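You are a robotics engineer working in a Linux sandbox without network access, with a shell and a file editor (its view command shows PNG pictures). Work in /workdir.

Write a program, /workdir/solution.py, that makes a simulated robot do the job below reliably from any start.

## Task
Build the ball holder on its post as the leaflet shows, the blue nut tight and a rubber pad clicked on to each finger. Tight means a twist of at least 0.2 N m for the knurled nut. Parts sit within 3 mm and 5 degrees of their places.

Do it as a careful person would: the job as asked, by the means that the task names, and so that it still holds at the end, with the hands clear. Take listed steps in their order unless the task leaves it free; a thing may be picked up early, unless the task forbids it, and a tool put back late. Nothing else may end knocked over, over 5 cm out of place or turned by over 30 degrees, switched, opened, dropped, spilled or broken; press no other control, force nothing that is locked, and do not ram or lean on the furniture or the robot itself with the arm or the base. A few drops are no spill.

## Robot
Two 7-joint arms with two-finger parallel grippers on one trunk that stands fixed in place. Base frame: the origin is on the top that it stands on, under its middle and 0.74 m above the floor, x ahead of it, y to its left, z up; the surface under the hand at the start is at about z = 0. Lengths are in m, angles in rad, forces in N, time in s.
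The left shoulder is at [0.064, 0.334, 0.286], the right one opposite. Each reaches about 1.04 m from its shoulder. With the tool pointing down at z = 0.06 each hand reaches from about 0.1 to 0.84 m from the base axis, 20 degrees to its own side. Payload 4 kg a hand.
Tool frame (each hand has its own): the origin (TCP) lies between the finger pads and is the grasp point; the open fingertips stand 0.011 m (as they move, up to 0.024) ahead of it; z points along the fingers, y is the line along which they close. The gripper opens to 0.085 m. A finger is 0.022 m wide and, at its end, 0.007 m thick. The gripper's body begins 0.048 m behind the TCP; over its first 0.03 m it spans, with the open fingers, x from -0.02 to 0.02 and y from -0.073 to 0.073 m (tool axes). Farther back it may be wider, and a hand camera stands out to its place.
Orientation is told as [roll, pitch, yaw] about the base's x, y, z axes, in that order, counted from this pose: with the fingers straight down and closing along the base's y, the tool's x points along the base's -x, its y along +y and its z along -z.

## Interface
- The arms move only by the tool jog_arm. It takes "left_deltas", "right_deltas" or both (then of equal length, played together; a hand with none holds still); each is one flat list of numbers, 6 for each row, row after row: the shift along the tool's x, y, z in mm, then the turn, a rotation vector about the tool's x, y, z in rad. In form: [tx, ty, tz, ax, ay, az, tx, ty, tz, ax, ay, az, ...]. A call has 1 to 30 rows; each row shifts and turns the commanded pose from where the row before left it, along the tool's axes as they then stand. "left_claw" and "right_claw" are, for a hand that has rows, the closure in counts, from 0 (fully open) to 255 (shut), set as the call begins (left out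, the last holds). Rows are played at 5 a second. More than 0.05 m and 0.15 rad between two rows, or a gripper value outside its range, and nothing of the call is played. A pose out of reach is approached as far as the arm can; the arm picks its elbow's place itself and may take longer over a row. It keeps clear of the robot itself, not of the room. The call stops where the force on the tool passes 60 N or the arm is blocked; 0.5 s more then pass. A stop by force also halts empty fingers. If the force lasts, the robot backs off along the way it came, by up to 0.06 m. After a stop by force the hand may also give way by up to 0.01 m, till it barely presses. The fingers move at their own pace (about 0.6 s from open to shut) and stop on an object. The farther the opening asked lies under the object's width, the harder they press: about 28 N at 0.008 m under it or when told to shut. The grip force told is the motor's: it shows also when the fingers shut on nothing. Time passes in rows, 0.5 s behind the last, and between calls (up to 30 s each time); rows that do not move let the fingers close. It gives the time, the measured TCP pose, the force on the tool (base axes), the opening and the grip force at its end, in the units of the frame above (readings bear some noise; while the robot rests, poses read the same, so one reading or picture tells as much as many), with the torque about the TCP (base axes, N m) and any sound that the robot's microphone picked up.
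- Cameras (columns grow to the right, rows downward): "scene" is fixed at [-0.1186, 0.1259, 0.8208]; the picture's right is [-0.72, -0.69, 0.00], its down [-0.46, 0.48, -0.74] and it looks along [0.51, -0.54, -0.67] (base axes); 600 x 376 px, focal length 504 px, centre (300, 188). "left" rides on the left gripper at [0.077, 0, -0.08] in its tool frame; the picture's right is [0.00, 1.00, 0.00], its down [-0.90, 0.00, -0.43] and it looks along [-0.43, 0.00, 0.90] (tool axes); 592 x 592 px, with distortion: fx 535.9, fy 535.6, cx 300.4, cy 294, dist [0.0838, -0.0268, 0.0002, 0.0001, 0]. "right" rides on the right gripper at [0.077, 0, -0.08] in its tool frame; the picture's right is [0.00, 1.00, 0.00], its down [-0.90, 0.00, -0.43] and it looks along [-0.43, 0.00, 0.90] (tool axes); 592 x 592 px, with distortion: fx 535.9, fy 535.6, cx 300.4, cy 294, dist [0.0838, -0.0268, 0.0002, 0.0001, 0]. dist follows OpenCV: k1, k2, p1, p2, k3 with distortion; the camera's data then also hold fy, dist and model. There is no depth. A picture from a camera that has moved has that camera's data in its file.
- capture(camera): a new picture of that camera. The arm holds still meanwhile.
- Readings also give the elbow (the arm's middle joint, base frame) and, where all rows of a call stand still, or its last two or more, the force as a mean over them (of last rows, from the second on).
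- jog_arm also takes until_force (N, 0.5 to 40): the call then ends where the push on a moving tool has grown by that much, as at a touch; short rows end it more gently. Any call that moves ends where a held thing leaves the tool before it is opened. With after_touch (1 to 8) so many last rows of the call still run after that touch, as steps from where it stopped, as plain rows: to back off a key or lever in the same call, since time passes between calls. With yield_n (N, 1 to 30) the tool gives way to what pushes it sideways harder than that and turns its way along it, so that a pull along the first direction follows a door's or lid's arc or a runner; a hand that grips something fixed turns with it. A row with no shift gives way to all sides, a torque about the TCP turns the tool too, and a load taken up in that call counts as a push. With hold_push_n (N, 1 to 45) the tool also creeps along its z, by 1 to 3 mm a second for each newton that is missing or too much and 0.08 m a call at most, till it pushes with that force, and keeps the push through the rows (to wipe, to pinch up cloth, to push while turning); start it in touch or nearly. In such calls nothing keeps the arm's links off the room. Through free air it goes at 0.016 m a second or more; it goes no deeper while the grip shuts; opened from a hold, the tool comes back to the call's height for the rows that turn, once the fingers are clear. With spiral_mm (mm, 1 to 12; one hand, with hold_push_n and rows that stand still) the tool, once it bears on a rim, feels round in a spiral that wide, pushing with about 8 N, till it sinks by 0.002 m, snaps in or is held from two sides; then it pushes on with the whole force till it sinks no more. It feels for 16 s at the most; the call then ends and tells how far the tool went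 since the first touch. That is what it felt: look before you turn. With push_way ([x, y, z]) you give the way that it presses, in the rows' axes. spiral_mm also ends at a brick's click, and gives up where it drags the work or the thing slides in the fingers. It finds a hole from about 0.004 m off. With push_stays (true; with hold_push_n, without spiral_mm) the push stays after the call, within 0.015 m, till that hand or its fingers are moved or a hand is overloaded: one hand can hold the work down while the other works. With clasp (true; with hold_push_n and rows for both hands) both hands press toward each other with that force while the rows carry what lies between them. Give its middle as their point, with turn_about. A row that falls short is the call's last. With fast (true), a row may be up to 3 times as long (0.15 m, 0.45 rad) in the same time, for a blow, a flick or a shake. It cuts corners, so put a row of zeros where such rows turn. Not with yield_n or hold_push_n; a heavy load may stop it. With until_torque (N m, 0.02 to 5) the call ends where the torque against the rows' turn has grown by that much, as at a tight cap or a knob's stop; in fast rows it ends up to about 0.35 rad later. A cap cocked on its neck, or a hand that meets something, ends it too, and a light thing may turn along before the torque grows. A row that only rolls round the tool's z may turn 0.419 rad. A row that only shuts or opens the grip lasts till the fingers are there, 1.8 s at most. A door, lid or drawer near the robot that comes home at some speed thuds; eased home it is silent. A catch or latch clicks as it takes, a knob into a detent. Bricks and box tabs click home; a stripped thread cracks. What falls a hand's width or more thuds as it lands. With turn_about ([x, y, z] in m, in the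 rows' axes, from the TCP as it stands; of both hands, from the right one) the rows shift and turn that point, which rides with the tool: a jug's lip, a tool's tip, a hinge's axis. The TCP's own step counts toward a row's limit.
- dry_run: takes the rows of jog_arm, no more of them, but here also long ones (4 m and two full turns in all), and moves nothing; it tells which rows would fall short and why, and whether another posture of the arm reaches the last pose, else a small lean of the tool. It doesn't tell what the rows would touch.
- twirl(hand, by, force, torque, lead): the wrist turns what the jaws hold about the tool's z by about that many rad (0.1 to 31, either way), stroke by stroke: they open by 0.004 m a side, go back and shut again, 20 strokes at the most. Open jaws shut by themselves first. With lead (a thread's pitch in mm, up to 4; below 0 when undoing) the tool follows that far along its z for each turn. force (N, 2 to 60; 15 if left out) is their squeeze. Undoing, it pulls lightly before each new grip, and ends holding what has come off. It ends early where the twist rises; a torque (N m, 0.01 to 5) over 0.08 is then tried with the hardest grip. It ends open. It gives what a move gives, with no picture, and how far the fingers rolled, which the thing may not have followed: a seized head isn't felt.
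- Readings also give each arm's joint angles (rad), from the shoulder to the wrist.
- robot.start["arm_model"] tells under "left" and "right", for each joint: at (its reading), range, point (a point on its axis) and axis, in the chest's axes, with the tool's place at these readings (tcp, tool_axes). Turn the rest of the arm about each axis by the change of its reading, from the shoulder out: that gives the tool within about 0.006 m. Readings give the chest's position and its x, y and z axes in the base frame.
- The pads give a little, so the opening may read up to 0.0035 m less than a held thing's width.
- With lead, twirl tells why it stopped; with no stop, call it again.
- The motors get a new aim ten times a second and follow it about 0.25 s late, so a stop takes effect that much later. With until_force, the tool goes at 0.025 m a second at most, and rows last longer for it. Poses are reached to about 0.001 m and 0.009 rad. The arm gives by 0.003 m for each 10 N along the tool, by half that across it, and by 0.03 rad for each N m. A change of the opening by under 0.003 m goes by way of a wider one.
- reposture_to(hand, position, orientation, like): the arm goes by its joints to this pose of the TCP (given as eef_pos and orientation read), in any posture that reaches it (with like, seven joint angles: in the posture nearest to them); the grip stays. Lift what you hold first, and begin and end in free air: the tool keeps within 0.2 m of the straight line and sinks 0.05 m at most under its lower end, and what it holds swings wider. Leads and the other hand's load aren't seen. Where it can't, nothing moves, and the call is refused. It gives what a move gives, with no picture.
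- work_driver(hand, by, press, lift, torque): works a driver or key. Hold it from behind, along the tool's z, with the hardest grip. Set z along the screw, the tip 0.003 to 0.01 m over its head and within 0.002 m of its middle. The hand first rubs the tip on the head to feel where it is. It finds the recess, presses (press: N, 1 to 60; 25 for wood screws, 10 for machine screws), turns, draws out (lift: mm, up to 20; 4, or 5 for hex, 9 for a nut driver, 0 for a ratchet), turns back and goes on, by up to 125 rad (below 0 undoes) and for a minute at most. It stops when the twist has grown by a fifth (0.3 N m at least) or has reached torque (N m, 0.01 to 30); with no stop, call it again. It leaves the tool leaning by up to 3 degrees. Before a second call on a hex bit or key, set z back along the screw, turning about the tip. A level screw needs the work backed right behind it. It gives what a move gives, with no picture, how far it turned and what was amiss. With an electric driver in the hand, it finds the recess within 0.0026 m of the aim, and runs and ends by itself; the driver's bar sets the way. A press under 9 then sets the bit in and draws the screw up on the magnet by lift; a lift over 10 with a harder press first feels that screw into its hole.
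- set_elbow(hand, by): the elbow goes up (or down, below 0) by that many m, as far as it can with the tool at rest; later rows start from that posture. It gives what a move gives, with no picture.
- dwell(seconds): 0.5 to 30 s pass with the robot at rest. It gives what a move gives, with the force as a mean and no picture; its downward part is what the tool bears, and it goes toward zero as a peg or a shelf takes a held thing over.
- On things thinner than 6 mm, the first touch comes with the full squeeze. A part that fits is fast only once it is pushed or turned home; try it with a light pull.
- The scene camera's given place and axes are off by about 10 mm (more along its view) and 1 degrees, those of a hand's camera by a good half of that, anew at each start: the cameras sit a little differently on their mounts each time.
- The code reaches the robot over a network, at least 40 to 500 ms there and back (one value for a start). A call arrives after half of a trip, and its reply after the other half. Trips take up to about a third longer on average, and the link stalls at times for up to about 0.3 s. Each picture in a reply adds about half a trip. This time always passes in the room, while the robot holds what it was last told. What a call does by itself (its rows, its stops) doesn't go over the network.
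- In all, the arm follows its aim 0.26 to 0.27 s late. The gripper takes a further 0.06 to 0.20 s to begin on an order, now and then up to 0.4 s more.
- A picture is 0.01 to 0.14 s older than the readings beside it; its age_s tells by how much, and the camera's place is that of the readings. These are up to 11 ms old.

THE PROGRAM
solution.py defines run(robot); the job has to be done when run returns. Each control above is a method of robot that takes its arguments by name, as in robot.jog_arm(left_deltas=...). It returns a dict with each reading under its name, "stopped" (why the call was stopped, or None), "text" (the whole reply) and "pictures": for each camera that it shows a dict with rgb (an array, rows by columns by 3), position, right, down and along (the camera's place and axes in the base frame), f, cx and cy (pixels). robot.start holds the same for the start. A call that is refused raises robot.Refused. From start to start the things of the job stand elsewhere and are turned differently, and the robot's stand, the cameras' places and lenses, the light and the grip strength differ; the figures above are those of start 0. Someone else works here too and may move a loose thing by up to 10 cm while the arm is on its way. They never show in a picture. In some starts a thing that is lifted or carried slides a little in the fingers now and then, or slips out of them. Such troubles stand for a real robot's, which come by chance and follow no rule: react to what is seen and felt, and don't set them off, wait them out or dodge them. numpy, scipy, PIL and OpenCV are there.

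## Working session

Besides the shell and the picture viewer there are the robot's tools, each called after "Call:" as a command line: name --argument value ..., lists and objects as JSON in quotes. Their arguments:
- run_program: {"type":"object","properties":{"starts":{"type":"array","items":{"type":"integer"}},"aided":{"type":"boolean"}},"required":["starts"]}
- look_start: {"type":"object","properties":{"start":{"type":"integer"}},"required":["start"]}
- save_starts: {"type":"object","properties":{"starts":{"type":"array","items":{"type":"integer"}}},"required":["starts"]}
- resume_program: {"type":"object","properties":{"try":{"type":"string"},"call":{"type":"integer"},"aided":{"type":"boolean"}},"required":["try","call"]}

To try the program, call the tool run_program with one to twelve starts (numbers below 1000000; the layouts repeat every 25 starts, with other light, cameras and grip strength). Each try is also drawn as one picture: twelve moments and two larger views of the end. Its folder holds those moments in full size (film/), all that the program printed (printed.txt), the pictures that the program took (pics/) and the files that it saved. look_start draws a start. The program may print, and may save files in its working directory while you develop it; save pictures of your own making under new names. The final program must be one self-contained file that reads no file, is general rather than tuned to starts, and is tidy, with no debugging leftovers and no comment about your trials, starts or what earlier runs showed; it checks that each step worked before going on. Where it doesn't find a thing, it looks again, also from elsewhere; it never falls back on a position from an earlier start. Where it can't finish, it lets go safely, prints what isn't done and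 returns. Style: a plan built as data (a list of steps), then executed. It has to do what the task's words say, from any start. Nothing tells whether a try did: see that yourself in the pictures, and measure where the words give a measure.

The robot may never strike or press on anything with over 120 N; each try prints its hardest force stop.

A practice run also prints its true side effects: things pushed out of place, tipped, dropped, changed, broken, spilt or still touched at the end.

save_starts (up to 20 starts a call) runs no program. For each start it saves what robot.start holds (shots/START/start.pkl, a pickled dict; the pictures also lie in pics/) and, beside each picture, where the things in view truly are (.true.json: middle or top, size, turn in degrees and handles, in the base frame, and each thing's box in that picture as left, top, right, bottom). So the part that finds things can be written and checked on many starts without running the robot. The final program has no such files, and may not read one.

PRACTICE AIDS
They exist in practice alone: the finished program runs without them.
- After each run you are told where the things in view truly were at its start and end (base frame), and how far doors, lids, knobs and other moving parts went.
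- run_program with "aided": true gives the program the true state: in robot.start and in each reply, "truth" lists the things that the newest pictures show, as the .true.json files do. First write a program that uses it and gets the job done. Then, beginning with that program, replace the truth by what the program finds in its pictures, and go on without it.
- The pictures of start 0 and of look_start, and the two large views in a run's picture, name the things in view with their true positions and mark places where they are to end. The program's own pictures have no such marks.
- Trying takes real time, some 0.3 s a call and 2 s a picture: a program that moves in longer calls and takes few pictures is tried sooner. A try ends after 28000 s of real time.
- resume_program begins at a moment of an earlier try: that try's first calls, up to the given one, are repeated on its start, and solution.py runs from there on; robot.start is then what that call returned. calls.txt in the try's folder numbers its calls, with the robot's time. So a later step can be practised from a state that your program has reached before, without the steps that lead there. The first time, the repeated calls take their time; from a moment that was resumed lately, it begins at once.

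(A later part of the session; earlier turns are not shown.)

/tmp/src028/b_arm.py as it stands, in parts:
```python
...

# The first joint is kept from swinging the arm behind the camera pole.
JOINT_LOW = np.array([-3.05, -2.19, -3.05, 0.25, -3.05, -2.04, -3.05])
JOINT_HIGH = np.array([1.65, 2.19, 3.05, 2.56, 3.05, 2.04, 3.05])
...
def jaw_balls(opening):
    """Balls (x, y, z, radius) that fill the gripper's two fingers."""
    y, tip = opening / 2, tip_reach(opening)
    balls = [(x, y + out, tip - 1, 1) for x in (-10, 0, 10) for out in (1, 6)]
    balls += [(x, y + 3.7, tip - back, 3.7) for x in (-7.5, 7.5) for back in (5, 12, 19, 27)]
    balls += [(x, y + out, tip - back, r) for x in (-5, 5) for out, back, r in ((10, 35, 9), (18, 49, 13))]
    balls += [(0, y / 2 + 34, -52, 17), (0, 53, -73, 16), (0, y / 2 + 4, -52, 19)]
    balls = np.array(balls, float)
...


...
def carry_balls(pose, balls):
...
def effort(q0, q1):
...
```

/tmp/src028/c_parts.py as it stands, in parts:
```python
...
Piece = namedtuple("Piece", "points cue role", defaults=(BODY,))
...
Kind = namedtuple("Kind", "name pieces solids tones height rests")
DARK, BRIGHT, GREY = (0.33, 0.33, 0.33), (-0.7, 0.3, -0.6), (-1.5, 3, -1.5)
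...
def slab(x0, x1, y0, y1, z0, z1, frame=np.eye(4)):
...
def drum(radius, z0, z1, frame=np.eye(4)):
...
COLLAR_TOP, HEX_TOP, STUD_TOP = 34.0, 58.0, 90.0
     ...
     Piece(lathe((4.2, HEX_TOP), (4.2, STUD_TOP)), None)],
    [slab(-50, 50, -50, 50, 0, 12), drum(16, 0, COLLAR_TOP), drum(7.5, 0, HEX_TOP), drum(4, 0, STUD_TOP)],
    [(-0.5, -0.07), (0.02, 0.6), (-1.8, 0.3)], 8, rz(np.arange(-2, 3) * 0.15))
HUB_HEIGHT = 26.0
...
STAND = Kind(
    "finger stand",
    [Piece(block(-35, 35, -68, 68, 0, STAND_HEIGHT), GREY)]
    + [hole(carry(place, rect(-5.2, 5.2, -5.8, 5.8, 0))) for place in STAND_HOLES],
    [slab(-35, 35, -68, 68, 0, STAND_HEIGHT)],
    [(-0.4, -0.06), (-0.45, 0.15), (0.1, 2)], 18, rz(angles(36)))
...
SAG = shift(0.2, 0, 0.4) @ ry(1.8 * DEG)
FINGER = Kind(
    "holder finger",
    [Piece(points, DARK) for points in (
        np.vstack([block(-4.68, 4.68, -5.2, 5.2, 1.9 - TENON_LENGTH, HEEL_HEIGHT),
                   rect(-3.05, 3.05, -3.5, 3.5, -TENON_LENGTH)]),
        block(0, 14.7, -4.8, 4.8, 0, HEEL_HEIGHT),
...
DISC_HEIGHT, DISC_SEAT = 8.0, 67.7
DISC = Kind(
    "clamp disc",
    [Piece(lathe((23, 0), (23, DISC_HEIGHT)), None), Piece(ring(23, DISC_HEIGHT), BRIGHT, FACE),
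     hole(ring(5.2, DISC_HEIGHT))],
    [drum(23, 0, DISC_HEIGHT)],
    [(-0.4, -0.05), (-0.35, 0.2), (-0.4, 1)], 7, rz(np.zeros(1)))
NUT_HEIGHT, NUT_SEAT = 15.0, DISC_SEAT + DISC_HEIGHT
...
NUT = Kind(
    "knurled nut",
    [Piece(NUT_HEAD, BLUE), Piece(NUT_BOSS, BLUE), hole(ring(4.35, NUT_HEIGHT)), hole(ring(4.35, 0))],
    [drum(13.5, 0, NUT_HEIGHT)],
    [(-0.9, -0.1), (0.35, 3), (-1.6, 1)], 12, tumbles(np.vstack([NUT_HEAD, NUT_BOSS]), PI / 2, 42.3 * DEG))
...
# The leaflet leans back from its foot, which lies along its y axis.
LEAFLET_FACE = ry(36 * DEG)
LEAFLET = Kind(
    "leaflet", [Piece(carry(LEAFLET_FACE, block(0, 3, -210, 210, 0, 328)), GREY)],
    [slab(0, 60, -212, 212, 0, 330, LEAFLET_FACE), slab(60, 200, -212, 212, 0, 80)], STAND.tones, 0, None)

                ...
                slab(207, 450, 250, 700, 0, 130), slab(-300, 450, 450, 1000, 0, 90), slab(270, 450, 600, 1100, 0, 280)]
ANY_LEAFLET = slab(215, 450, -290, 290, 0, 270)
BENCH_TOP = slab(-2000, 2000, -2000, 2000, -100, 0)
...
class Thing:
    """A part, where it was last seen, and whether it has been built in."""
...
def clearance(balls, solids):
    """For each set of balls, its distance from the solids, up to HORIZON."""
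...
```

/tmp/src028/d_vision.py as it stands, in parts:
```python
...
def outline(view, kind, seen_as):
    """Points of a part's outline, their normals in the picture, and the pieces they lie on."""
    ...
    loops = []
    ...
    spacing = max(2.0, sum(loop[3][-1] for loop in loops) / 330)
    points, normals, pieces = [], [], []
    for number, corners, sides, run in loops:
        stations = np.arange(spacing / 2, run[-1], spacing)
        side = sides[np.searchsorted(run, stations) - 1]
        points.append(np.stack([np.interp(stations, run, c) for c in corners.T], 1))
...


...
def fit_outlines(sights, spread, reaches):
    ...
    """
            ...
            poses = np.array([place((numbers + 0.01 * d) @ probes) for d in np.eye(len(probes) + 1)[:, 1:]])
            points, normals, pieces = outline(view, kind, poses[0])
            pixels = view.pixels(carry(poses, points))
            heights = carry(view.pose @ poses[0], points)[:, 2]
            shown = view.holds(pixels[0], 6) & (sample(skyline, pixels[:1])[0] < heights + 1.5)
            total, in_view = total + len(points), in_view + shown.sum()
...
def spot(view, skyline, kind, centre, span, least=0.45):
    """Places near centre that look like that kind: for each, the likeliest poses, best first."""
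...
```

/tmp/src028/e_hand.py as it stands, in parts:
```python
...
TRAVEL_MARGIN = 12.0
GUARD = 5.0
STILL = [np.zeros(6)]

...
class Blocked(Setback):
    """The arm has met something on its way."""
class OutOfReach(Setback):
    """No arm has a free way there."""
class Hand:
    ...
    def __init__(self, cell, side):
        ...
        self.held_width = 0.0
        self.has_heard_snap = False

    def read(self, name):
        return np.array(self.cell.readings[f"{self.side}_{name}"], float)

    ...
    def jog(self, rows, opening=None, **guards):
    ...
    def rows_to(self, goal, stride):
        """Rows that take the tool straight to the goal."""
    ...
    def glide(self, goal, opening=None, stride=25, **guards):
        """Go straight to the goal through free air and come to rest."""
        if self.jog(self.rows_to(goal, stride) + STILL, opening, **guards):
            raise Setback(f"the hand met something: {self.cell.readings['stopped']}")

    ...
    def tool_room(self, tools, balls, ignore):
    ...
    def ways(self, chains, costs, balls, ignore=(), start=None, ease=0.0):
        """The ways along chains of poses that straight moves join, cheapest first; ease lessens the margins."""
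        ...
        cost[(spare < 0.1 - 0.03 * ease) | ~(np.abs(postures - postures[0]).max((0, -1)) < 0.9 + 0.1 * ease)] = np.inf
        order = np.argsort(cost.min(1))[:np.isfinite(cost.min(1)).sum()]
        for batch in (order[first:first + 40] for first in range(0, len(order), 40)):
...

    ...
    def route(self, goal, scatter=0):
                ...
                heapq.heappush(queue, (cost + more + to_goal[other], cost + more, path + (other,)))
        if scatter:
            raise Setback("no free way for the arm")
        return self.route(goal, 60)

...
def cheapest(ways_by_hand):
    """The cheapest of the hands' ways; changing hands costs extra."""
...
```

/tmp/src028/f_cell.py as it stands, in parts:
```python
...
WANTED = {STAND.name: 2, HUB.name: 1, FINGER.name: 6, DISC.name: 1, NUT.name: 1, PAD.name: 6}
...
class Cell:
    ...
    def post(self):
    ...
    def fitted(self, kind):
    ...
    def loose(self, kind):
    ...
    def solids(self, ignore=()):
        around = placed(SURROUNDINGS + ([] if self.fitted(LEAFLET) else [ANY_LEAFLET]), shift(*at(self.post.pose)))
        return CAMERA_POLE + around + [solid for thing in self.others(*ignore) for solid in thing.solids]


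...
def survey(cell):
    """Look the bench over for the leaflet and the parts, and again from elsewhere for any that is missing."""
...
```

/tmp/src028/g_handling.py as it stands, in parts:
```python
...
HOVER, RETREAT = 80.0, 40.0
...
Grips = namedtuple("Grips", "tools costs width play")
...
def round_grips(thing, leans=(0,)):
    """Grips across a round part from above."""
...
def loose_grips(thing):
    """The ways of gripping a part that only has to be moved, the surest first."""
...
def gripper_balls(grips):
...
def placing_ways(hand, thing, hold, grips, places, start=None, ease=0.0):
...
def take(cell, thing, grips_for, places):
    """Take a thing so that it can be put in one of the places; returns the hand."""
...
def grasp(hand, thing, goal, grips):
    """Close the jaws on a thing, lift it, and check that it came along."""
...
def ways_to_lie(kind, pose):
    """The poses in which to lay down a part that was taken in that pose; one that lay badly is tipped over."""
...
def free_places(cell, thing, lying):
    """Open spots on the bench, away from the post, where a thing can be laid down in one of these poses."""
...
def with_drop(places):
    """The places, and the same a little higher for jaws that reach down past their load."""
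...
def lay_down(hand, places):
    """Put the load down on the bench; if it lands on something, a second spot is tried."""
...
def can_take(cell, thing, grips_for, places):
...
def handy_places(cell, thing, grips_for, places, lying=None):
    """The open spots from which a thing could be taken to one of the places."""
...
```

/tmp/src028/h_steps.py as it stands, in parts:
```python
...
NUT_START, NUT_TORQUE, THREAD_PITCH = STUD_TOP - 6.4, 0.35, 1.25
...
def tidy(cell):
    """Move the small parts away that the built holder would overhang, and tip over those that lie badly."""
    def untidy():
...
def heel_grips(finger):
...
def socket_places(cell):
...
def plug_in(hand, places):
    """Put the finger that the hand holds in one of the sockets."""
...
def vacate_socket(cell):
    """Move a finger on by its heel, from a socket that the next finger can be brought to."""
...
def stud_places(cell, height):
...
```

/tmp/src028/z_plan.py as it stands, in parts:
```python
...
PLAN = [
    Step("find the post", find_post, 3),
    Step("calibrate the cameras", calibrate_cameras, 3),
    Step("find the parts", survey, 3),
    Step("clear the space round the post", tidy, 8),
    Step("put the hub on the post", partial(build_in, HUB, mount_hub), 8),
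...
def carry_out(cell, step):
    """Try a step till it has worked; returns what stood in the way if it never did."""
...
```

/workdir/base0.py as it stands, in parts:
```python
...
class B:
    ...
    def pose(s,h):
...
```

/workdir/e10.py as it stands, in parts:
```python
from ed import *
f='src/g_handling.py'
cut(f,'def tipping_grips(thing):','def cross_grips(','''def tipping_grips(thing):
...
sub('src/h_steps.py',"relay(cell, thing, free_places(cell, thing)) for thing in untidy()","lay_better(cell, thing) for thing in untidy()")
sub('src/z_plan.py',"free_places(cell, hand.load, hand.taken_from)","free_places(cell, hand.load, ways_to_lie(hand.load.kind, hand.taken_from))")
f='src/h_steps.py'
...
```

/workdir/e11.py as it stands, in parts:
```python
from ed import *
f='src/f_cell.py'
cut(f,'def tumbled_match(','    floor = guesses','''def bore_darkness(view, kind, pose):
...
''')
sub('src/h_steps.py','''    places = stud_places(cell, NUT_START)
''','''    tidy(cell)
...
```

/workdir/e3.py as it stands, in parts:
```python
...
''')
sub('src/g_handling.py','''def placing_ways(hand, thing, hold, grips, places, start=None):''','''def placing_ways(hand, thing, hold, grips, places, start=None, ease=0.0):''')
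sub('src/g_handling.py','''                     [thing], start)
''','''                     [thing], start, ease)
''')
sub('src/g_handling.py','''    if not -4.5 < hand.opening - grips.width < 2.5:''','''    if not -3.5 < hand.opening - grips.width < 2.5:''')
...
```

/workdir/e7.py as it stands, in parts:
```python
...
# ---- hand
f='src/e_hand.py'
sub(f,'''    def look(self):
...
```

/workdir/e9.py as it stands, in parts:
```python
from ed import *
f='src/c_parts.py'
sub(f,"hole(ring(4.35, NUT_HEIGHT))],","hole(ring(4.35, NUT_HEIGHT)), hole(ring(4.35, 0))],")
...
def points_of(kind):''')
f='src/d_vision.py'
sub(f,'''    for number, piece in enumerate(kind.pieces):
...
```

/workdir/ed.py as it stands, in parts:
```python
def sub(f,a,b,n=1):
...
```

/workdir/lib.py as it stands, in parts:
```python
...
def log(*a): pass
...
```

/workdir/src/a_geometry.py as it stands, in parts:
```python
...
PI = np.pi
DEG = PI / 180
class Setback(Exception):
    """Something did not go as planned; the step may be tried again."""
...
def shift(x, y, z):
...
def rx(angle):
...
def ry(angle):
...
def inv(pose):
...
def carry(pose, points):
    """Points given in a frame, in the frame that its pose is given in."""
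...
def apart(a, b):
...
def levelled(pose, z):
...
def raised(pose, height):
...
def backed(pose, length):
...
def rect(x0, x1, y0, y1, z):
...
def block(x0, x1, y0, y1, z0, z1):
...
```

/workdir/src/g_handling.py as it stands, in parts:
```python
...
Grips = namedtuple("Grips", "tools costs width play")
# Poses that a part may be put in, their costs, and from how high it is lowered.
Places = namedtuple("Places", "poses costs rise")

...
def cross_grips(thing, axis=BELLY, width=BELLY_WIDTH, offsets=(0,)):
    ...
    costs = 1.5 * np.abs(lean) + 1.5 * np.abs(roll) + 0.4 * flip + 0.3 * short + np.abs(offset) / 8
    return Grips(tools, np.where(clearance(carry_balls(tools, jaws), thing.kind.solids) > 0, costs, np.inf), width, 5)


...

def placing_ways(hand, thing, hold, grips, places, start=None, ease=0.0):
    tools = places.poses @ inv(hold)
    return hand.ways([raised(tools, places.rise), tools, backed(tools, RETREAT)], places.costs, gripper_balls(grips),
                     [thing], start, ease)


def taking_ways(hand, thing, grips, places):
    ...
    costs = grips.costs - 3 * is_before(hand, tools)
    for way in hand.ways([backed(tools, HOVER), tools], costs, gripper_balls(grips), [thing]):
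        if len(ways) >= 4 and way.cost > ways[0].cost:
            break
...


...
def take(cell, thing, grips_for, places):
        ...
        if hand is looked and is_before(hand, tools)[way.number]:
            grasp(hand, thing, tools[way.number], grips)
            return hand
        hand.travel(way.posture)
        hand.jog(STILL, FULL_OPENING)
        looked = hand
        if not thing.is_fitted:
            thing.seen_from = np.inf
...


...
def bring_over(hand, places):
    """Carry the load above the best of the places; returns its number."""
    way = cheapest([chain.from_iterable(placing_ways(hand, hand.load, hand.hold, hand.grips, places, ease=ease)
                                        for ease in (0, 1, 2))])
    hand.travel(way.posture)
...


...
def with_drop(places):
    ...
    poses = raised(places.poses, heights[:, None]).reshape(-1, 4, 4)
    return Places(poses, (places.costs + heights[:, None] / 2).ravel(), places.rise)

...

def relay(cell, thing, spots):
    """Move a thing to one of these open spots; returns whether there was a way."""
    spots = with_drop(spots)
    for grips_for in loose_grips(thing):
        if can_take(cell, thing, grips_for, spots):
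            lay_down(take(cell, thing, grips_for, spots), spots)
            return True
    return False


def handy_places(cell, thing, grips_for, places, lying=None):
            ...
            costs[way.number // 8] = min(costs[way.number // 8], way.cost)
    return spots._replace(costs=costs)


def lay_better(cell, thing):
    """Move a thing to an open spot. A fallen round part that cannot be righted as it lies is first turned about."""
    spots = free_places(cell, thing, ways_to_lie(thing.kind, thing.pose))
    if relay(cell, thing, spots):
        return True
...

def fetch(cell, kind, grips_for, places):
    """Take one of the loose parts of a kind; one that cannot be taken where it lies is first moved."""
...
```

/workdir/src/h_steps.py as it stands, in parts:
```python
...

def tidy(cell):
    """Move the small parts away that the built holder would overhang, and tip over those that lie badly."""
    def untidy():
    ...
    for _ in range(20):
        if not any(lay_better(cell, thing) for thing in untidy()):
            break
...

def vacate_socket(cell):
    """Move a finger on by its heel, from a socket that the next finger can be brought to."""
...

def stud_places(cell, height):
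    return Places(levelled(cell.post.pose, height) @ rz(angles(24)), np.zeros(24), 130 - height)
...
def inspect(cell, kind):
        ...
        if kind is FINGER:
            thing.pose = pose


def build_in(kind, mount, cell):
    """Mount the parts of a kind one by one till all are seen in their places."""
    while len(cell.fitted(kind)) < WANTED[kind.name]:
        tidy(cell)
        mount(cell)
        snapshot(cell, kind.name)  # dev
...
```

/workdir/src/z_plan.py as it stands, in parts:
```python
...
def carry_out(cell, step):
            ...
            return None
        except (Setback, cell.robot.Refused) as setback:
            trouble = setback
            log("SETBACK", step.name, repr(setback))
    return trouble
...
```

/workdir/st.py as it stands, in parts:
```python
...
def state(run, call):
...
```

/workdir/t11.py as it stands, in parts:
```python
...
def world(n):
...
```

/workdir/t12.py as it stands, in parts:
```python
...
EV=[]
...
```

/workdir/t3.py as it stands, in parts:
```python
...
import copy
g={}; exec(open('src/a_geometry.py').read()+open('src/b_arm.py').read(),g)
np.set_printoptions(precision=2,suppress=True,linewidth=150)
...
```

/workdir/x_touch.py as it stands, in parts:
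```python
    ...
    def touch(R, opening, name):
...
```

View /workdir/view/a.png

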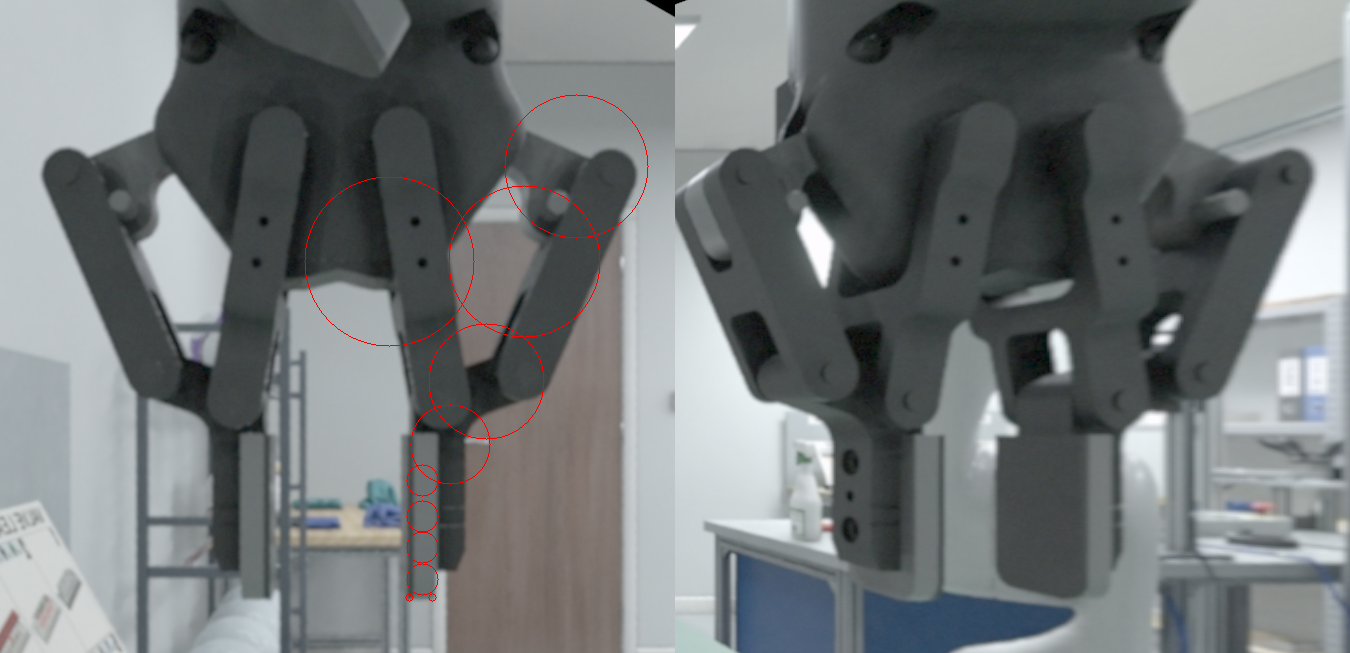

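```bash
cd /workdir && python - <<'EOF'
from ed import sub, cut
# outline without loops
sub('src/d_vision.py', """    points, normals, pieces = [], [], []
    for number, corners, sides, run in loops:""", """    points, normals, pieces = [], [], []
    if not loops:
        return np.zeros((0, 3)), np.zeros((0, 2)), np.zeros(0, int)
    for number, corners, sides, run in loops:""")
sub('src/d_vision.py', """            points, normals, pieces = outline(view, kind, poses[0])
            pixels""", """            points, normals, pieces = outline(view, kind, poses[0])
            if not len(points):
                continue
            pixels""")
# leaflet, plate, jaws, first joint
sub('src/c_parts.py', """LEAFLET_FACE = ry(36 * DEG)
LEAFLET = Kind(
    "leaflet", [Piece(carry(LEAFLET_FACE, block(0, 3, -210, 210, 0, 328)), GREY)],
    [slab(0, 60, -212, 212, 0, 330, LEAFLET_FACE), slab(60, 200, -212, 212, 0, 80)], STAND.tones, 0, None)""",
"""LEAFLET_FACE = ry(27 * DEG)
LEAFLET = Kind(
    "leaflet", [Piece(carry(LEAFLET_FACE, block(0, 3, -210, 210, 0, 298)), GREY)],
    [slab(0, 160, -218, 218, 0, 308, ry(25 * DEG))], STAND.tones, 0, None)""")
sub('src/c_parts.py', "ANY_LEAFLET = slab(215, 450, -290, 290, 0, 270)", "ANY_LEAFLET = [slab(215, 450, -330, 290, 0, 275), slab(150, 215, -330, 290, 0, 130)]")
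sub('src/f_cell.py', "[ANY_LEAFLET]", "ANY_LEAFLET")
sub('src/c_parts.py', """    [slab(-50, 50, -50, 50, 0, 12), drum(16, 0, COLLAR_TOP), drum(7.5, 0, HEX_TOP), drum(4, 0, STUD_TOP)],""",
"""    [slab(-50, 50, -50, 50, 0, 8.3), drum(16, 0, COLLAR_TOP), drum(7.5, 0, HEX_TOP), drum(4, 0, STUD_TOP)]
    + [drum(4.5, 0, 12, shift(*screw)) for screw in rect(-42, 42, -42, 42, 0)],""")
sub('src/b_arm.py', """    balls += [(x, y + out, tip - back, r) for x in (-5, 5) for out, back, r in ((10, 35, 9), (18, 49, 13))]""",
"""    balls += [(x, y + out, tip - back, r) for x in (-4, 4)
              for out, back, r in ((9, 10, 3.3), (9.5, 16, 4.5), (11, 25, 7), (13, 36, 10), (18, 49, 14))]""")
sub('src/b_arm.py', """# The first joint is kept from swinging the arm behind the camera pole.
JOINT_LOW = np.array([-3.05,""", """# The first joint is kept from swinging the arm behind the robot.
JOINT_LOW = np.array([-2.5,""")
# near arrival, shunned postures
sub('src/e_hand.py', """        \"\"\"Go straight to the goal through free air and come to rest.\"\"\"
        if self.jog(self.rows_to(goal, stride) + STILL, opening, **guards):""",
"""        \"\"\"Go straight to the goal through free air and come to rest; only at the very end may the tool touch.\"\"\"
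        if self.jog(self.rows_to(goal, stride) + STILL, opening, **guards) and apart(self.tool, goal) > 2:""")
sub('src/e_hand.py', """        self.has_heard_snap = False

    def read""", """        self.has_heard_snap = False
        self.dead_ends = []

    def read""")
sub('src/e_hand.py', """        order = np.argsort(cost.min(1))""", """        for dead_end in self.dead_ends if ease < EASES[-1] else ():
            cost[effort(dead_end, postures[0]) < 0.4] = np.inf
        order = np.argsort(cost.min(1))""")
sub('src/e_hand.py', """        if scatter:
            raise Setback("no free way for the arm")""", """        if scatter:
            self.dead_ends.append(goal)
            raise Setback("no free way for the arm")""")
sub('src/e_hand.py', """GUARD = 5.0
""", """# By how much the margins are lessened, one after the other, where no way keeps them.
EASES = (0, 1, 2, 3)
GUARD = 5.0
""")
sub('src/e_hand.py', """            raise Setback(f"the hand met something: {self.cell.readings['stopped']}")""", """            raise Blocked(f"the hand met something: {self.cell.readings['stopped']}")""")
sub('src/e_hand.py', """    \"\"\"The arm has met something on its way.\"\"\"""", """    \"\"\"The hand or the arm has met something on its way.\"\"\"""")
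G='src/g_handling.py'
sub(G, """# Poses that a part may be put in, their costs, and from how high it is lowered.
Places = namedtuple("Places", "poses costs rise")""", """# Poses that a part may be put in, their costs, from how high it is lowered, and the ease allowed on the way.
Places = namedtuple("Places", "poses costs rise ease", defaults=(0,))""")
sub(G, """def placing_ways(hand, thing, hold, grips, places, start=None, ease=0.0):
    tools = places.poses @ inv(hold)
    return hand.ways([raised(tools, places.rise), tools, backed(tools, RETREAT)], places.costs, gripper_balls(grips),
                     [thing], start, ease)""", """def placing_ways(hand, thing, hold, grips, places, start=None):
    tools = places.poses @ inv(hold)
    return hand.ways([raised(tools, places.rise), tools, backed(tools, RETREAT)], places.costs, gripper_balls(grips),
                     [thing], start, places.ease)""")
sub(G, "costs, gripper_balls(grips), [thing]):\n        if len(ways)", "costs, gripper_balls(grips), [thing], ease=places.ease):\n        if len(ways)")
sub(G, """            grasp(hand, thing, tools[way.number], grips)
            return hand""", """            try:
                grasp(hand, thing, tools[way.number], grips)
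            except Blocked:
                hand.dead_ends.append(way.posture)
                raise
            return hand""")
sub(G, """    way = cheapest([chain.from_iterable(placing_ways(hand, hand.load, hand.hold, hand.grips, places, ease=ease)
                                        for ease in (0, 1, 2))])""", """    way = cheapest([chain.from_iterable(placing_ways(hand, hand.load, hand.hold, hand.grips, places._replace(ease=ease))
                                        for ease in EASES)])""")
sub(G, """    return Places(poses, (places.costs + heights[:, None] / 2).ravel(), places.rise)""",
"""    return places._replace(poses=poses, costs=(places.costs + heights[:, None] / 2).ravel())""")
sub(G, """    return Grips(tools, np.where(clearance(carry_balls(tools, jaws), thing.kind.solids) > 0, costs, np.inf), width, 5)""",
"""    closing = clearance(carry_balls(tools, jaws), thing.kind.solids)
    coming = clearance(carry_balls(backed(tools, np.arange(0, 21, 4)[:, None]), jaw_balls(width + 10)), thing.kind.solids)
    return Grips(tools, np.where((closing > 0) & (coming.min(0) > 1), costs, np.inf), width, 5)""")
sub(G, """def relay(cell, thing, spots):
    \"\"\"Move a thing to one of these open spots; returns whether there was a way.\"\"\"
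    spots = with_drop(spots)
    for grips_for in loose_grips(thing):
        if can_take(cell, thing, grips_for, spots):
            lay_down(take(cell, thing, grips_for, spots), spots)
            return True
    return False
""", """def moving_grips(cell, thing, spots):
    \"\"\"The surest way of gripping by which a thing can be moved to one of these open spots, if there is one.\"\"\"
    return next((grips_for for grips_for in loose_grips(thing) if can_take(cell, thing, grips_for, with_drop(spots))), None)


def relay(cell, thing, spots):
    \"\"\"Move a thing to one of these open spots; returns whether there was a way.\"\"\"
    grips_for = moving_grips(cell, thing, spots)
    if grips_for:
        lay_down(take(cell, thing, grips_for, with_drop(spots)), with_drop(spots))
    return bool(grips_for)
""")
sub(G, """    return spots._replace(costs=costs)


def lay_better(cell, thing):""", """    return spots._replace(costs=costs, ease=places.ease)


def lay_better(cell, thing, ease):""")
sub(G, """    spots = free_places(cell, thing, ways_to_lie(thing.kind, thing.pose))
    if relay""", """    spots = free_places(cell, thing, ways_to_lie(thing.kind, thing.pose))._replace(ease=ease)
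    if relay""")
s=open(G).read(); i=s.index('def fetch(')
s=s[:i]+'''def can_fetch(cell, kind, grips_for, places):
    """Whether a loose part of a kind can be brought to one of the places, at once or by way of an open spot."""
    return (any(can_take(cell, thing, grips_for, places) for thing in cell.loose(kind))
            or any(moving_grips(cell, thing, handy_places(cell, thing, grips_for, places)) for thing in cell.loose(kind)))


def fetch(cell, kind, grips_for, places):
    """Take one of the loose parts of a kind; one that cannot be taken where it lies is first moved."""
    things = sorted(cell.loose(kind), key=lambda thing: apart(thing.pose, cell.post.pose))
    for eased in (places._replace(ease=ease) for ease in EASES):
        for thing in things:
            if can_take(cell, thing, grips_for, eased):
                return take(cell, thing, grips_for, eased)
        for thing in things:
            if relay(cell, thing, handy_places(cell, thing, grips_for, eased)):
                return take(cell, thing, grips_for, eased)
    raise OutOfReach(f"no {kind.name} can be brought to its place")
'''
open(G,'w').write(s)
H='src/h_steps.py'
sub(H, "lay_better(cell, thing) for thing in untidy()", "lay_better(cell, thing, ease) for ease in EASES for thing in untidy()")
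s=open(H).read(); i=s.index('def vacate_socket('); j=s.index('def stud_places(')
s=s[:i]+'''def vacate_socket(cell, places):
    """Move a finger on by its heel, from a socket that the next one can be brought to; returns whether there is one."""
    for finger in cell.fitted(FINGER):
        cell.things.remove(finger)
        socket = places._replace(poses=(finger.pose @ inv(SAG))[None], costs=np.zeros(1))
        is_useful = can_fetch(cell, FINGER, socket_grips, socket)
        cell.things.append(finger)
        if is_useful and can_take(cell, finger, heel_grips, places):
            plug_in(take(cell, finger, heel_grips, places), places)
            return True
    return False


def mount_finger(cell):
    for places in (socket_places(cell)._replace(ease=ease) for ease in EASES):
        if can_fetch(cell, FINGER, socket_grips, places) or vacate_socket(cell, places):
            break
    plug_in(fetch(cell, FINGER, socket_grips, socket_places(cell)), socket_places(cell))


'''+s[j:]
open(H,'w').write(s)
sub(H, """            thing.pose = pose


def build_in(kind, mount, cell):
    \"\"\"Mount the parts of a kind one by one till all are seen in their places.\"\"\"
    while len(cell.fitted(kind)) < WANTED[kind.name]:
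        tidy(cell)
""", """            thing.pose = levelled(pose, COLLAR_TOP + HUB_HEIGHT)


def make_ready(cell, kind):
    \"\"\"Make sure that a loose part of a kind is at hand and that nothing lies in the way.\"\"\"
    if not cell.loose(kind):
        survey(cell)
    tidy(cell)
    if not cell.loose(kind):
        raise Setback(f"no {kind.name} is to be found")


def build_in(kind, mount, cell):
    \"\"\"Mount the parts of a kind one by one till all are seen in their places.\"\"\"
    while len(cell.fitted(kind)) < WANTED[kind.name]:
        make_ready(cell, kind)
""")
sub(H, """    tidy(cell)
    places = stud_places(cell, NUT_START)""", """    make_ready(cell, NUT)
    places = stud_places(cell, NUT_START)""")
sub('src/z_plan.py', """        except (Setback, cell.robot.Refused) as setback:
            trouble = setback
""", """        except (Setback, cell.robot.Refused, ValueError, IndexError) as setback:
            trouble = setback
            if isinstance(setback, (ValueError, IndexError)): log("CRASH", traceback.format_exc())  # dev
""")
EOF
cat > t41.py <<'EOF'
from st import *
cell=state('028_start17',495)
for f in cell.fitted(FINGER): f.pose=levelled(f.pose,60)
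disc=cell.loose(DISC)[0]; places=stud_places(cell,DISC_SEAT); h=cell.hands[1]
for play in (6,5,4,3):
    g=round_grips(disc)._replace(play=play); T=places.poses@g.tools[0]
    print(play,h.tool_room(T,gripper_balls(g),[disc])[:12])
nut=cell.loose(NUT)[0]; g=round_grips(nut); print(h.tool_room(stud_places(cell,NUT_SEAT).poses@g.tools[0],gripper_balls(g),[nut])[:12])
f=cell.fitted(FINGER)[0]; g=heel_grips(f); print('heel',h.tool_room(f.pose@g.tools,gripper_balls(g),[f]))
f=cell.fitted(FINGER)[0]; f=Thing(FINGER,ways_to_lie(FINGER,rx(PI/2))[0])
for gf in loose_grips(f)+[socket_grips]: print(np.isfinite(gf(f).costs).sum(),end=' ')
EOF
python t41.py
```

```text
6 [-0.76 -1.53  2.65 -1.48 -0.76 -1.49  2.65 -1.27 -0.49 -1.29  2.65 -1.45]
5 [-0.57 -1.34  2.65 -1.29 -0.58 -1.29  2.65 -1.11 -0.31 -1.1   2.65 -1.27]
4 [-0.37 -1.12  2.61 -1.08 -0.37 -1.06  2.6  -0.91 -0.05 -0.89  2.53 -1.06]
3 [ 0.31 -0.87  2.36 -0.84  0.31 -0.8   2.35 -0.66  0.77 -0.63  2.35 -0.83]
[9.5 9.5 9.5 9.5 9.5 9.5 9.5 9.5 9.5 9.5 9.5 9.5]
heel [1. 1.]
118 20 12 20 
```

```bash
cd /workdir && cat t12.py; python - <<'EOF'
import glob,pickle,re
for run in sorted(glob.glob('runs/02[058]_start*')):
    n=int(run.split('start')[1])
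    for f in glob.glob(run+'/state_*.pkl'):
        try: st=pickle.load(open(f,'rb'))
        except Exception as e: continue
        if st['name']=='find the parts': pickle.dump([(d['kind'],d['pose'],d['is_fitted']) for d in st['things']],open(f'world{n}.pkl','wb')); print(n,len(st['things']),end='; ')
EOF
```

```text
# kinematic dry run of the whole plan, without vision
from t11 import *
import lib
EV=[]
def look(self): return None
Hand.look=look
def notice(cell,view,span=0):
    for t in cell.things:
        t.seen_from=1
        if t.kind is FINGER and not t.is_fitted and 0.3<abs(t.pose[2,1])<0.7:
            side=shift(10, 0, BELLY_RADIUS) @ ry(84.5 * DEG) @ rz(np.copysign(94 * DEG, t.pose[2, 1])) @ inv(BELLY)
            d=(t.pose@BELLY)[:2,2]; t.pose=shift(*t.middle[:2],0)@rz(np.arctan2(d[1],d[0]))@side
lib.notice=notice; lib.measure_hold=lambda *a:None; lib.look_at_load=lambda h:V()
def jog(self,rows,opening=None,**g):
    r=self.cell.robot; r.r=dict(r.r); T=self.tool
    for row in rows: T=T@nudge(row)
    q=self.arm.solve(T,self.posture[2:3]); q=q[np.nan_to_num(effort(self.posture,q),nan=9).argmin()]
    assert slack(q)>0,q
    r.r[self.side+'_eef_pos']=at(T)/1000; r.r[self.side+'_orientation']=Rotation.from_matrix((T@DOWN)[:3,:3]).as_euler('xyz'); r.r[self.side+'_joint angles']=q
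    if opening is not None: r.r[self.side+'_width']=(opening or W[0])/1000
    r.t+=len(rows)*0.2+0.7
    return self.order('jog_arm') or g.get('until_force')==4
Hand.jog=jog; W=[0]; Hand.roll=lambda *a,**k:None
_g=lib.grasp
def grasp(hand,thing,goal,grips):
    W[0]=grips.width; _g(hand,thing,goal,grips); EV.append('%s:%s%d/%d'%(hand.side[0],thing.kind.name[-3:],grips.width,tilt_of(goal@DOWN)/DEG))
lib.grasp=grasp
def insert(hand,probes,*a): hand.glide(tool_for(hand,probes[0])); EV.append('>%d '%(tilt_of(hand.tool@DOWN)/DEG)); hand.has_heard_snap=True; return probes[0]
def twirl(hand): hand.glide(backed(hand.tool,RETREAT)); EV.append('tw '); return True
lib.twirl=twirl
lib.insert=insert
lib.match=lambda view,sk,kind,pose,*a,**k: Match(pose,1,1)
class V:
    def skyline(s,*a): return None
Hand.look=lambda s:V()
if __name__=='__main__':
  for n in map(int,sys.argv[1:]):
    cell=world(n); t0=time.time(); EV.clear()
    try:
        for step in lib.PLAN[3:]: step.action(cell); EV.append('| ')
    except Setback as e:
        import traceback; print('FAIL',step.name,repr(e),[f.name for f in traceback.extract_tb(e.__traceback__)]); CELL=cell; TB=e.__traceback__
    print(n,'cpu %.0f sim %.0f'%(time.time()-t0,cell.robot.t),''.join(EV))
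0 19; 1 19; 2 19; 21 19; 3 19; 4 19; 5 19; 6 19; 10 19; 11 19; 12 19; 13 19; 6 19; 7 19; 8 19; 9 19; 14 19; 15 19; 16 19; 17 19; 18 19; 19 19; 20 19; 22 19; 23 19; 24 19; 
```

```bash
cd /workdir && cat > t46.py <<'EOF'
from t12 import *
import traceback
lib.traceback=traceback
def log(*a):
    if a[0] in('SETBACK','CRASH'): EV.append('[%s]'%(a[2][:40] if a[0]=='SETBACK' else a[1]))
lib.log=log
_t=lib.take
def take(cell,thing,gf,places):
    if places.ease: EV.append('E%d'%places.ease)
    return _t(cell,thing,gf,places)
lib.take=take
for n in map(int,sys.argv[1:]):
    cell=world(n); t0=time.process_time(); EV.clear()
    for step in lib.PLAN[3:]:
        tr=lib.carry_out(cell,step); EV.append('| ')
        if tr: EV.append('FAIL'); break
    s=''.join(EV).replace('pad21/0>0 ','p ').replace('ger','').replace('pad21/0','P')
    print(n,'cpu %.0f sim %.0f'%(time.process_time()-t0,cell.robot.t),s,flush=True)
EOF
export OMP_NUM_THREADS=1 OPENBLAS_NUM_THREADS=1; (python t46.py 16 17 23 0 1 2 3 4 5 6 7 8 9 > /tmp/d1.txt 2>&1 &) ; (python t46.py 18 14 10 11 12 13 15 19 20 21 22 24 > /tmp/d2.txt 2>&1 &) ; sleep 570; cat /tmp/d1.txt /tmp/d2.txt
```

```text
16 cpu 173 sim 746 l:9/0l:nut27/0l:pad21/14| l:hub58/0>0 | l:20/17>72 l:20/26l:20/39>69 l:20/2r:20/15>80 r:20/0r:20/39>69 r:10/1>0 r:7/14r:20/39>69 r:10/1>0 r:9/11l:20/39>69 | l:isc45/14l:isc45/0>0 | l:nut27/0>0 tw tw tw | | r:p r:p r:p r:pad21/29r:p l:pad21/15l:p l:pad21/30l:p | | 
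17 cpu 88 sim 491 r:20/17r:20/15r:isc45/0| r:hub58/0>0 | r:20/15>89 r:20/39>69 r:20/28>65 l:20/18>71 l:20/37>71 l:20/29l:20/28>65 | l:isc45/0>0 | r:nut27/0>0 tw tw tw | | r:p l:p l:p l:p l:p l:pad21/44r:p | | 
23 cpu 164 sim 654 r:20/16r:isc45/0r:Pr:Pr:P| r:hub58/0>0 | r:20/9>85 l:20/31>67 r:20/40>75 r:20/16r:20/28>65 r:20/4l:20/28>65 l:10/1>0 l:20/4l:20/28>65 | l:isc45/0>0 | l:nut27/15l:nut27/0>0 tw tw tw | | l:p r:p r:p r:p r:p r:pad21/30r:p | | 
0 cpu 97 sim 589 r:20/6r:20/2r:Pr:pad21/15| r:hub58/45r:hub58/0>0 | r:20/18>82 r:20/9>85 r:20/38>69 r:20/24>77 r:10/1>0 r:20/23>78 r:10/1>0 r:20/20r:20/24>77 | r:isc45/0>0 | r:nut27/0>0 tw tw tw | | r:p r:p r:p r:p r:pad21/14r:p r:pad21/29r:p | | 
18 cpu 193 sim 702 r:20/23r:nut27/30r:Pr:Pr:P| l:hub58/0>0 | l:20/20>80 r:20/40>75 r:9/1r:20/24>77 r:10/1>0 r:20/38>69 r:10/1>0 r:20/3r:20/39>69 r:10/1>0 r:20/5r:20/39>69 | l:isc45/0>0 | l:nut27/14l:nut27/0>0 tw tw tw | | l:p l:p l:p r:p r:pad21/29r:p r:pad21/15r:p | | 
14 cpu 95 sim 608 r:20/4r:Pr:P| r:hub58/0>0 | r:20/26>87 r:20/9>85 r:20/28>76 r:10/1>0 r:20/28>76 r:10/1>0 r:20/6r:20/24>77 r:10/1>0 r:20/18r:20/24>77 | r:isc45/0>0 | r:nut27/0>0 tw tw tw | | r:p r:p r:p r:p r:pad21/14r:p r:pad21/29r:p | | 
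10 cpu 73 sim 602 r:20/7r:20/24r:isc45/29r:Pr:P| r:hub58/0>0 | r:20/12>88 r:20/37>70 r:20/24>77 r:10/1>0 r:20/14>81 r:10/1>0 r:20/25>85 r:10/1>0 r:20/35r:20/28>65 | r:isc45/14r:isc45/0>0 | r:nut27/0>0 tw tw tw | | r:p r:p r:p r:p r:p r:pad21/29r:p | | 
11 cpu 185 sim 602 r:20/7r:pad21/14r:P| r:hub58/0>0 | r:20/18>84 r:20/39>69 l:20/31>75 l:20/37r:20/28>65 r:20/15l:20/28>65 l:10/1>0 l:20/3l:20/28>65 | l:isc45/0>0 | r:nut27/0>0 tw tw tw | | r:p r:p l:p l:p l:p l:pad21/29l:p | | 
```

```bash
cd /workdir && sleep 575; cat /tmp/d1.txt /tmp/d2.txt | grep -v "^\(16\|17\|23\|0\|18\|14\|10\|11\) " | sed 's/ tw tw tw.*| | \(FAIL\)\?$/ \1/' 
```

```text
1 cpu 150 sim 577 r:20/23r:P| r:hub58/0>0 | r:20/15>80 r:20/38>68 r:20/27>66 r:20/16l:20/24>77 r:20/22l:20/28>65 l:10/1>0 l:20/15l:20/28>65 | l:isc45/0>0 | l:nut27/0>0 
2 cpu 149 sim 597 r:20/4r:20/6r:isc45/0r:nut27/0r:Pr:P| r:hub58/0>0 | r:20/37>76 l:20/24>77 l:20/29>63 r:20/28>65 r:10/1>0 r:20/27>66 r:10/1>0 r:20/15l:20/24>77 | r:isc45/0>0 | r:nut27/0>0 
3 cpu 149 sim 645 r:20/7r:20/9r:Pr:P| r:hub58/0>0 | r:20/17>83 l:20/24>77 r:20/28>65 r:20/39>78 r:20/20l:20/28>65 l:10/1>0 l:20/15l:20/39>69 | l:isc45/15l:isc45/0>0 | r:nut27/0>0 
4 cpu 118 sim 594 r:20/0r:20/7r:isc45/0r:P| r:hub58/0>0 | r:20/18>85 r:20/39>69 r:20/28>65 l:20/27>76 l:20/27>66 l:10/1>0 l:20/29r:20/28>65 | r:isc45/0>0 | r:nut27/0>0 
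5 cpu 102 sim 564 r:20/16r:20/0r:nut27/0r:Pr:P| r:hub58/0>0 | r:20/4>80 l:20/24>77 r:20/39>69 r:20/27>66 l:20/27>64 l:10/1>0 l:20/15r:20/39>69 | r:isc45/15r:isc45/0>0 | r:nut27/0>0 
6 cpu 125 sim 728 r:20/35r:20/26r:20/30r:nut27/0r:Pr:pad21/30r:pad21/14r:P| r:hub58/0>0 | r:20/9>85 r:20/24>77 l:20/29>76 r:20/32r:20/39>69 r:10/1>0 l:20/54>64 l:10/1>0 r:20/35l:20/39>69 | l:isc45/0>0 | l:nut27/0>0 
12 cpu 86 sim 492 r:Pr:P| r:hub58/0>0 | r:20/19>84 l:20/24>70 l:20/34>60 r:20/38>68 r:20/36r:20/28>65 l:20/16l:20/28>65 | l:isc45/0>0 | l:nut27/0>0 
13 cpu 127 sim 537 r:20/6r:P| l:hub58/0>0 | l:20/37>68 l:20/28>65 r:20/16>79 r:20/38>70 r:20/1r:20/28>65 r:10/1>0 l:20/15r:20/39>69 | r:isc45/0>0 | r:nut27/0>0 
15 cpu 153 sim 571 r:20/2r:nut27/0r:P| r:hub58/0>0 | l:20/23>76 r:20/17>79 r:20/39>69 r:20/26>66 r:20/15l:20/28>65 l:10/1>0 l:20/36l:20/28>65 | l:isc45/0>0 | l:nut27/0>0 
19 cpu 124 sim 701 r:9/1r:pad21/15r:Pr:Pr:pad21/29| r:hub58/29r:hub58/0>0 | r:20/9>85 r:20/11>85 r:20/23>78 r:10/1>0 r:20/30r:20/24>77 r:10/1>0 r:20/2r:20/24>77 r:10/1>0 r:20/15r:20/24>77 | r:isc45/0>0 | r:nut27/29r:nut27/0>0 
20 cpu 196 sim 664 r:20/25r:20/31r:Pr:pad21/14r:pad21/15| r:hub58/0>0 | r:20/15>89 l:20/38>69 r:20/38>69 r:20/15r:20/28>65 r:20/4l:20/28>65 l:10/1>0 l:20/5l:20/24>77 | l:isc45/29l:isc45/0>0 | r:nut27/0>0 
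```

```bash
cd /workdir && sleep 420; pgrep -f t46.py | wc -l; cat /tmp/d1.txt /tmp/d2.txt | wc -l;  cat /tmp/d1.txt /tmp/d2.txt | grep "E[123]\|\[\|FAIL"; cat /tmp/d1.txt /tmp/d2.txt | awk '{n=gsub(/:10\//,""); printf "%s:cpu%s,heel%d ", $1,$3,n}'
```

```text
0
25
22 cpu 169 sim 609 r:20/4r:Pr:P| r:hub58/14r:hub58/0>0 | r:20/15>80 r:20/38>70 l:20/36>71 l:20/36l:20/28>65 l:20/20r:20/28>65 E1r:10/1>0 E1r:9/2E1l:20/28>65 | l:isc45/0>0 | l:nut27/0>0 tw tw tw | | l:p r:p r:p l:p r:p r:pad21/15r:p | | 
16:cpu173,heel2 17:cpu88,heel0 23:cpu164,heel1 0:cpu97,heel2 1:cpu150,heel1 2:cpu149,heel2 3:cpu149,heel1 4:cpu118,heel1 5:cpu102,heel1 6:cpu125,heel2 7:cpu103,heel3 8:cpu80,heel3 9:cpu84,heel1 18:cpu193,heel3 14:cpu95,heel3 10:cpu73,heel3 11:cpu185,heel1 12:cpu86,heel0 13:cpu127,heel1 15:cpu153,heel1 19:cpu124,heel3 20:cpu196,heel1 21:cpu138,heel4 22:cpu169,heel1 24:cpu128,heel3 
```

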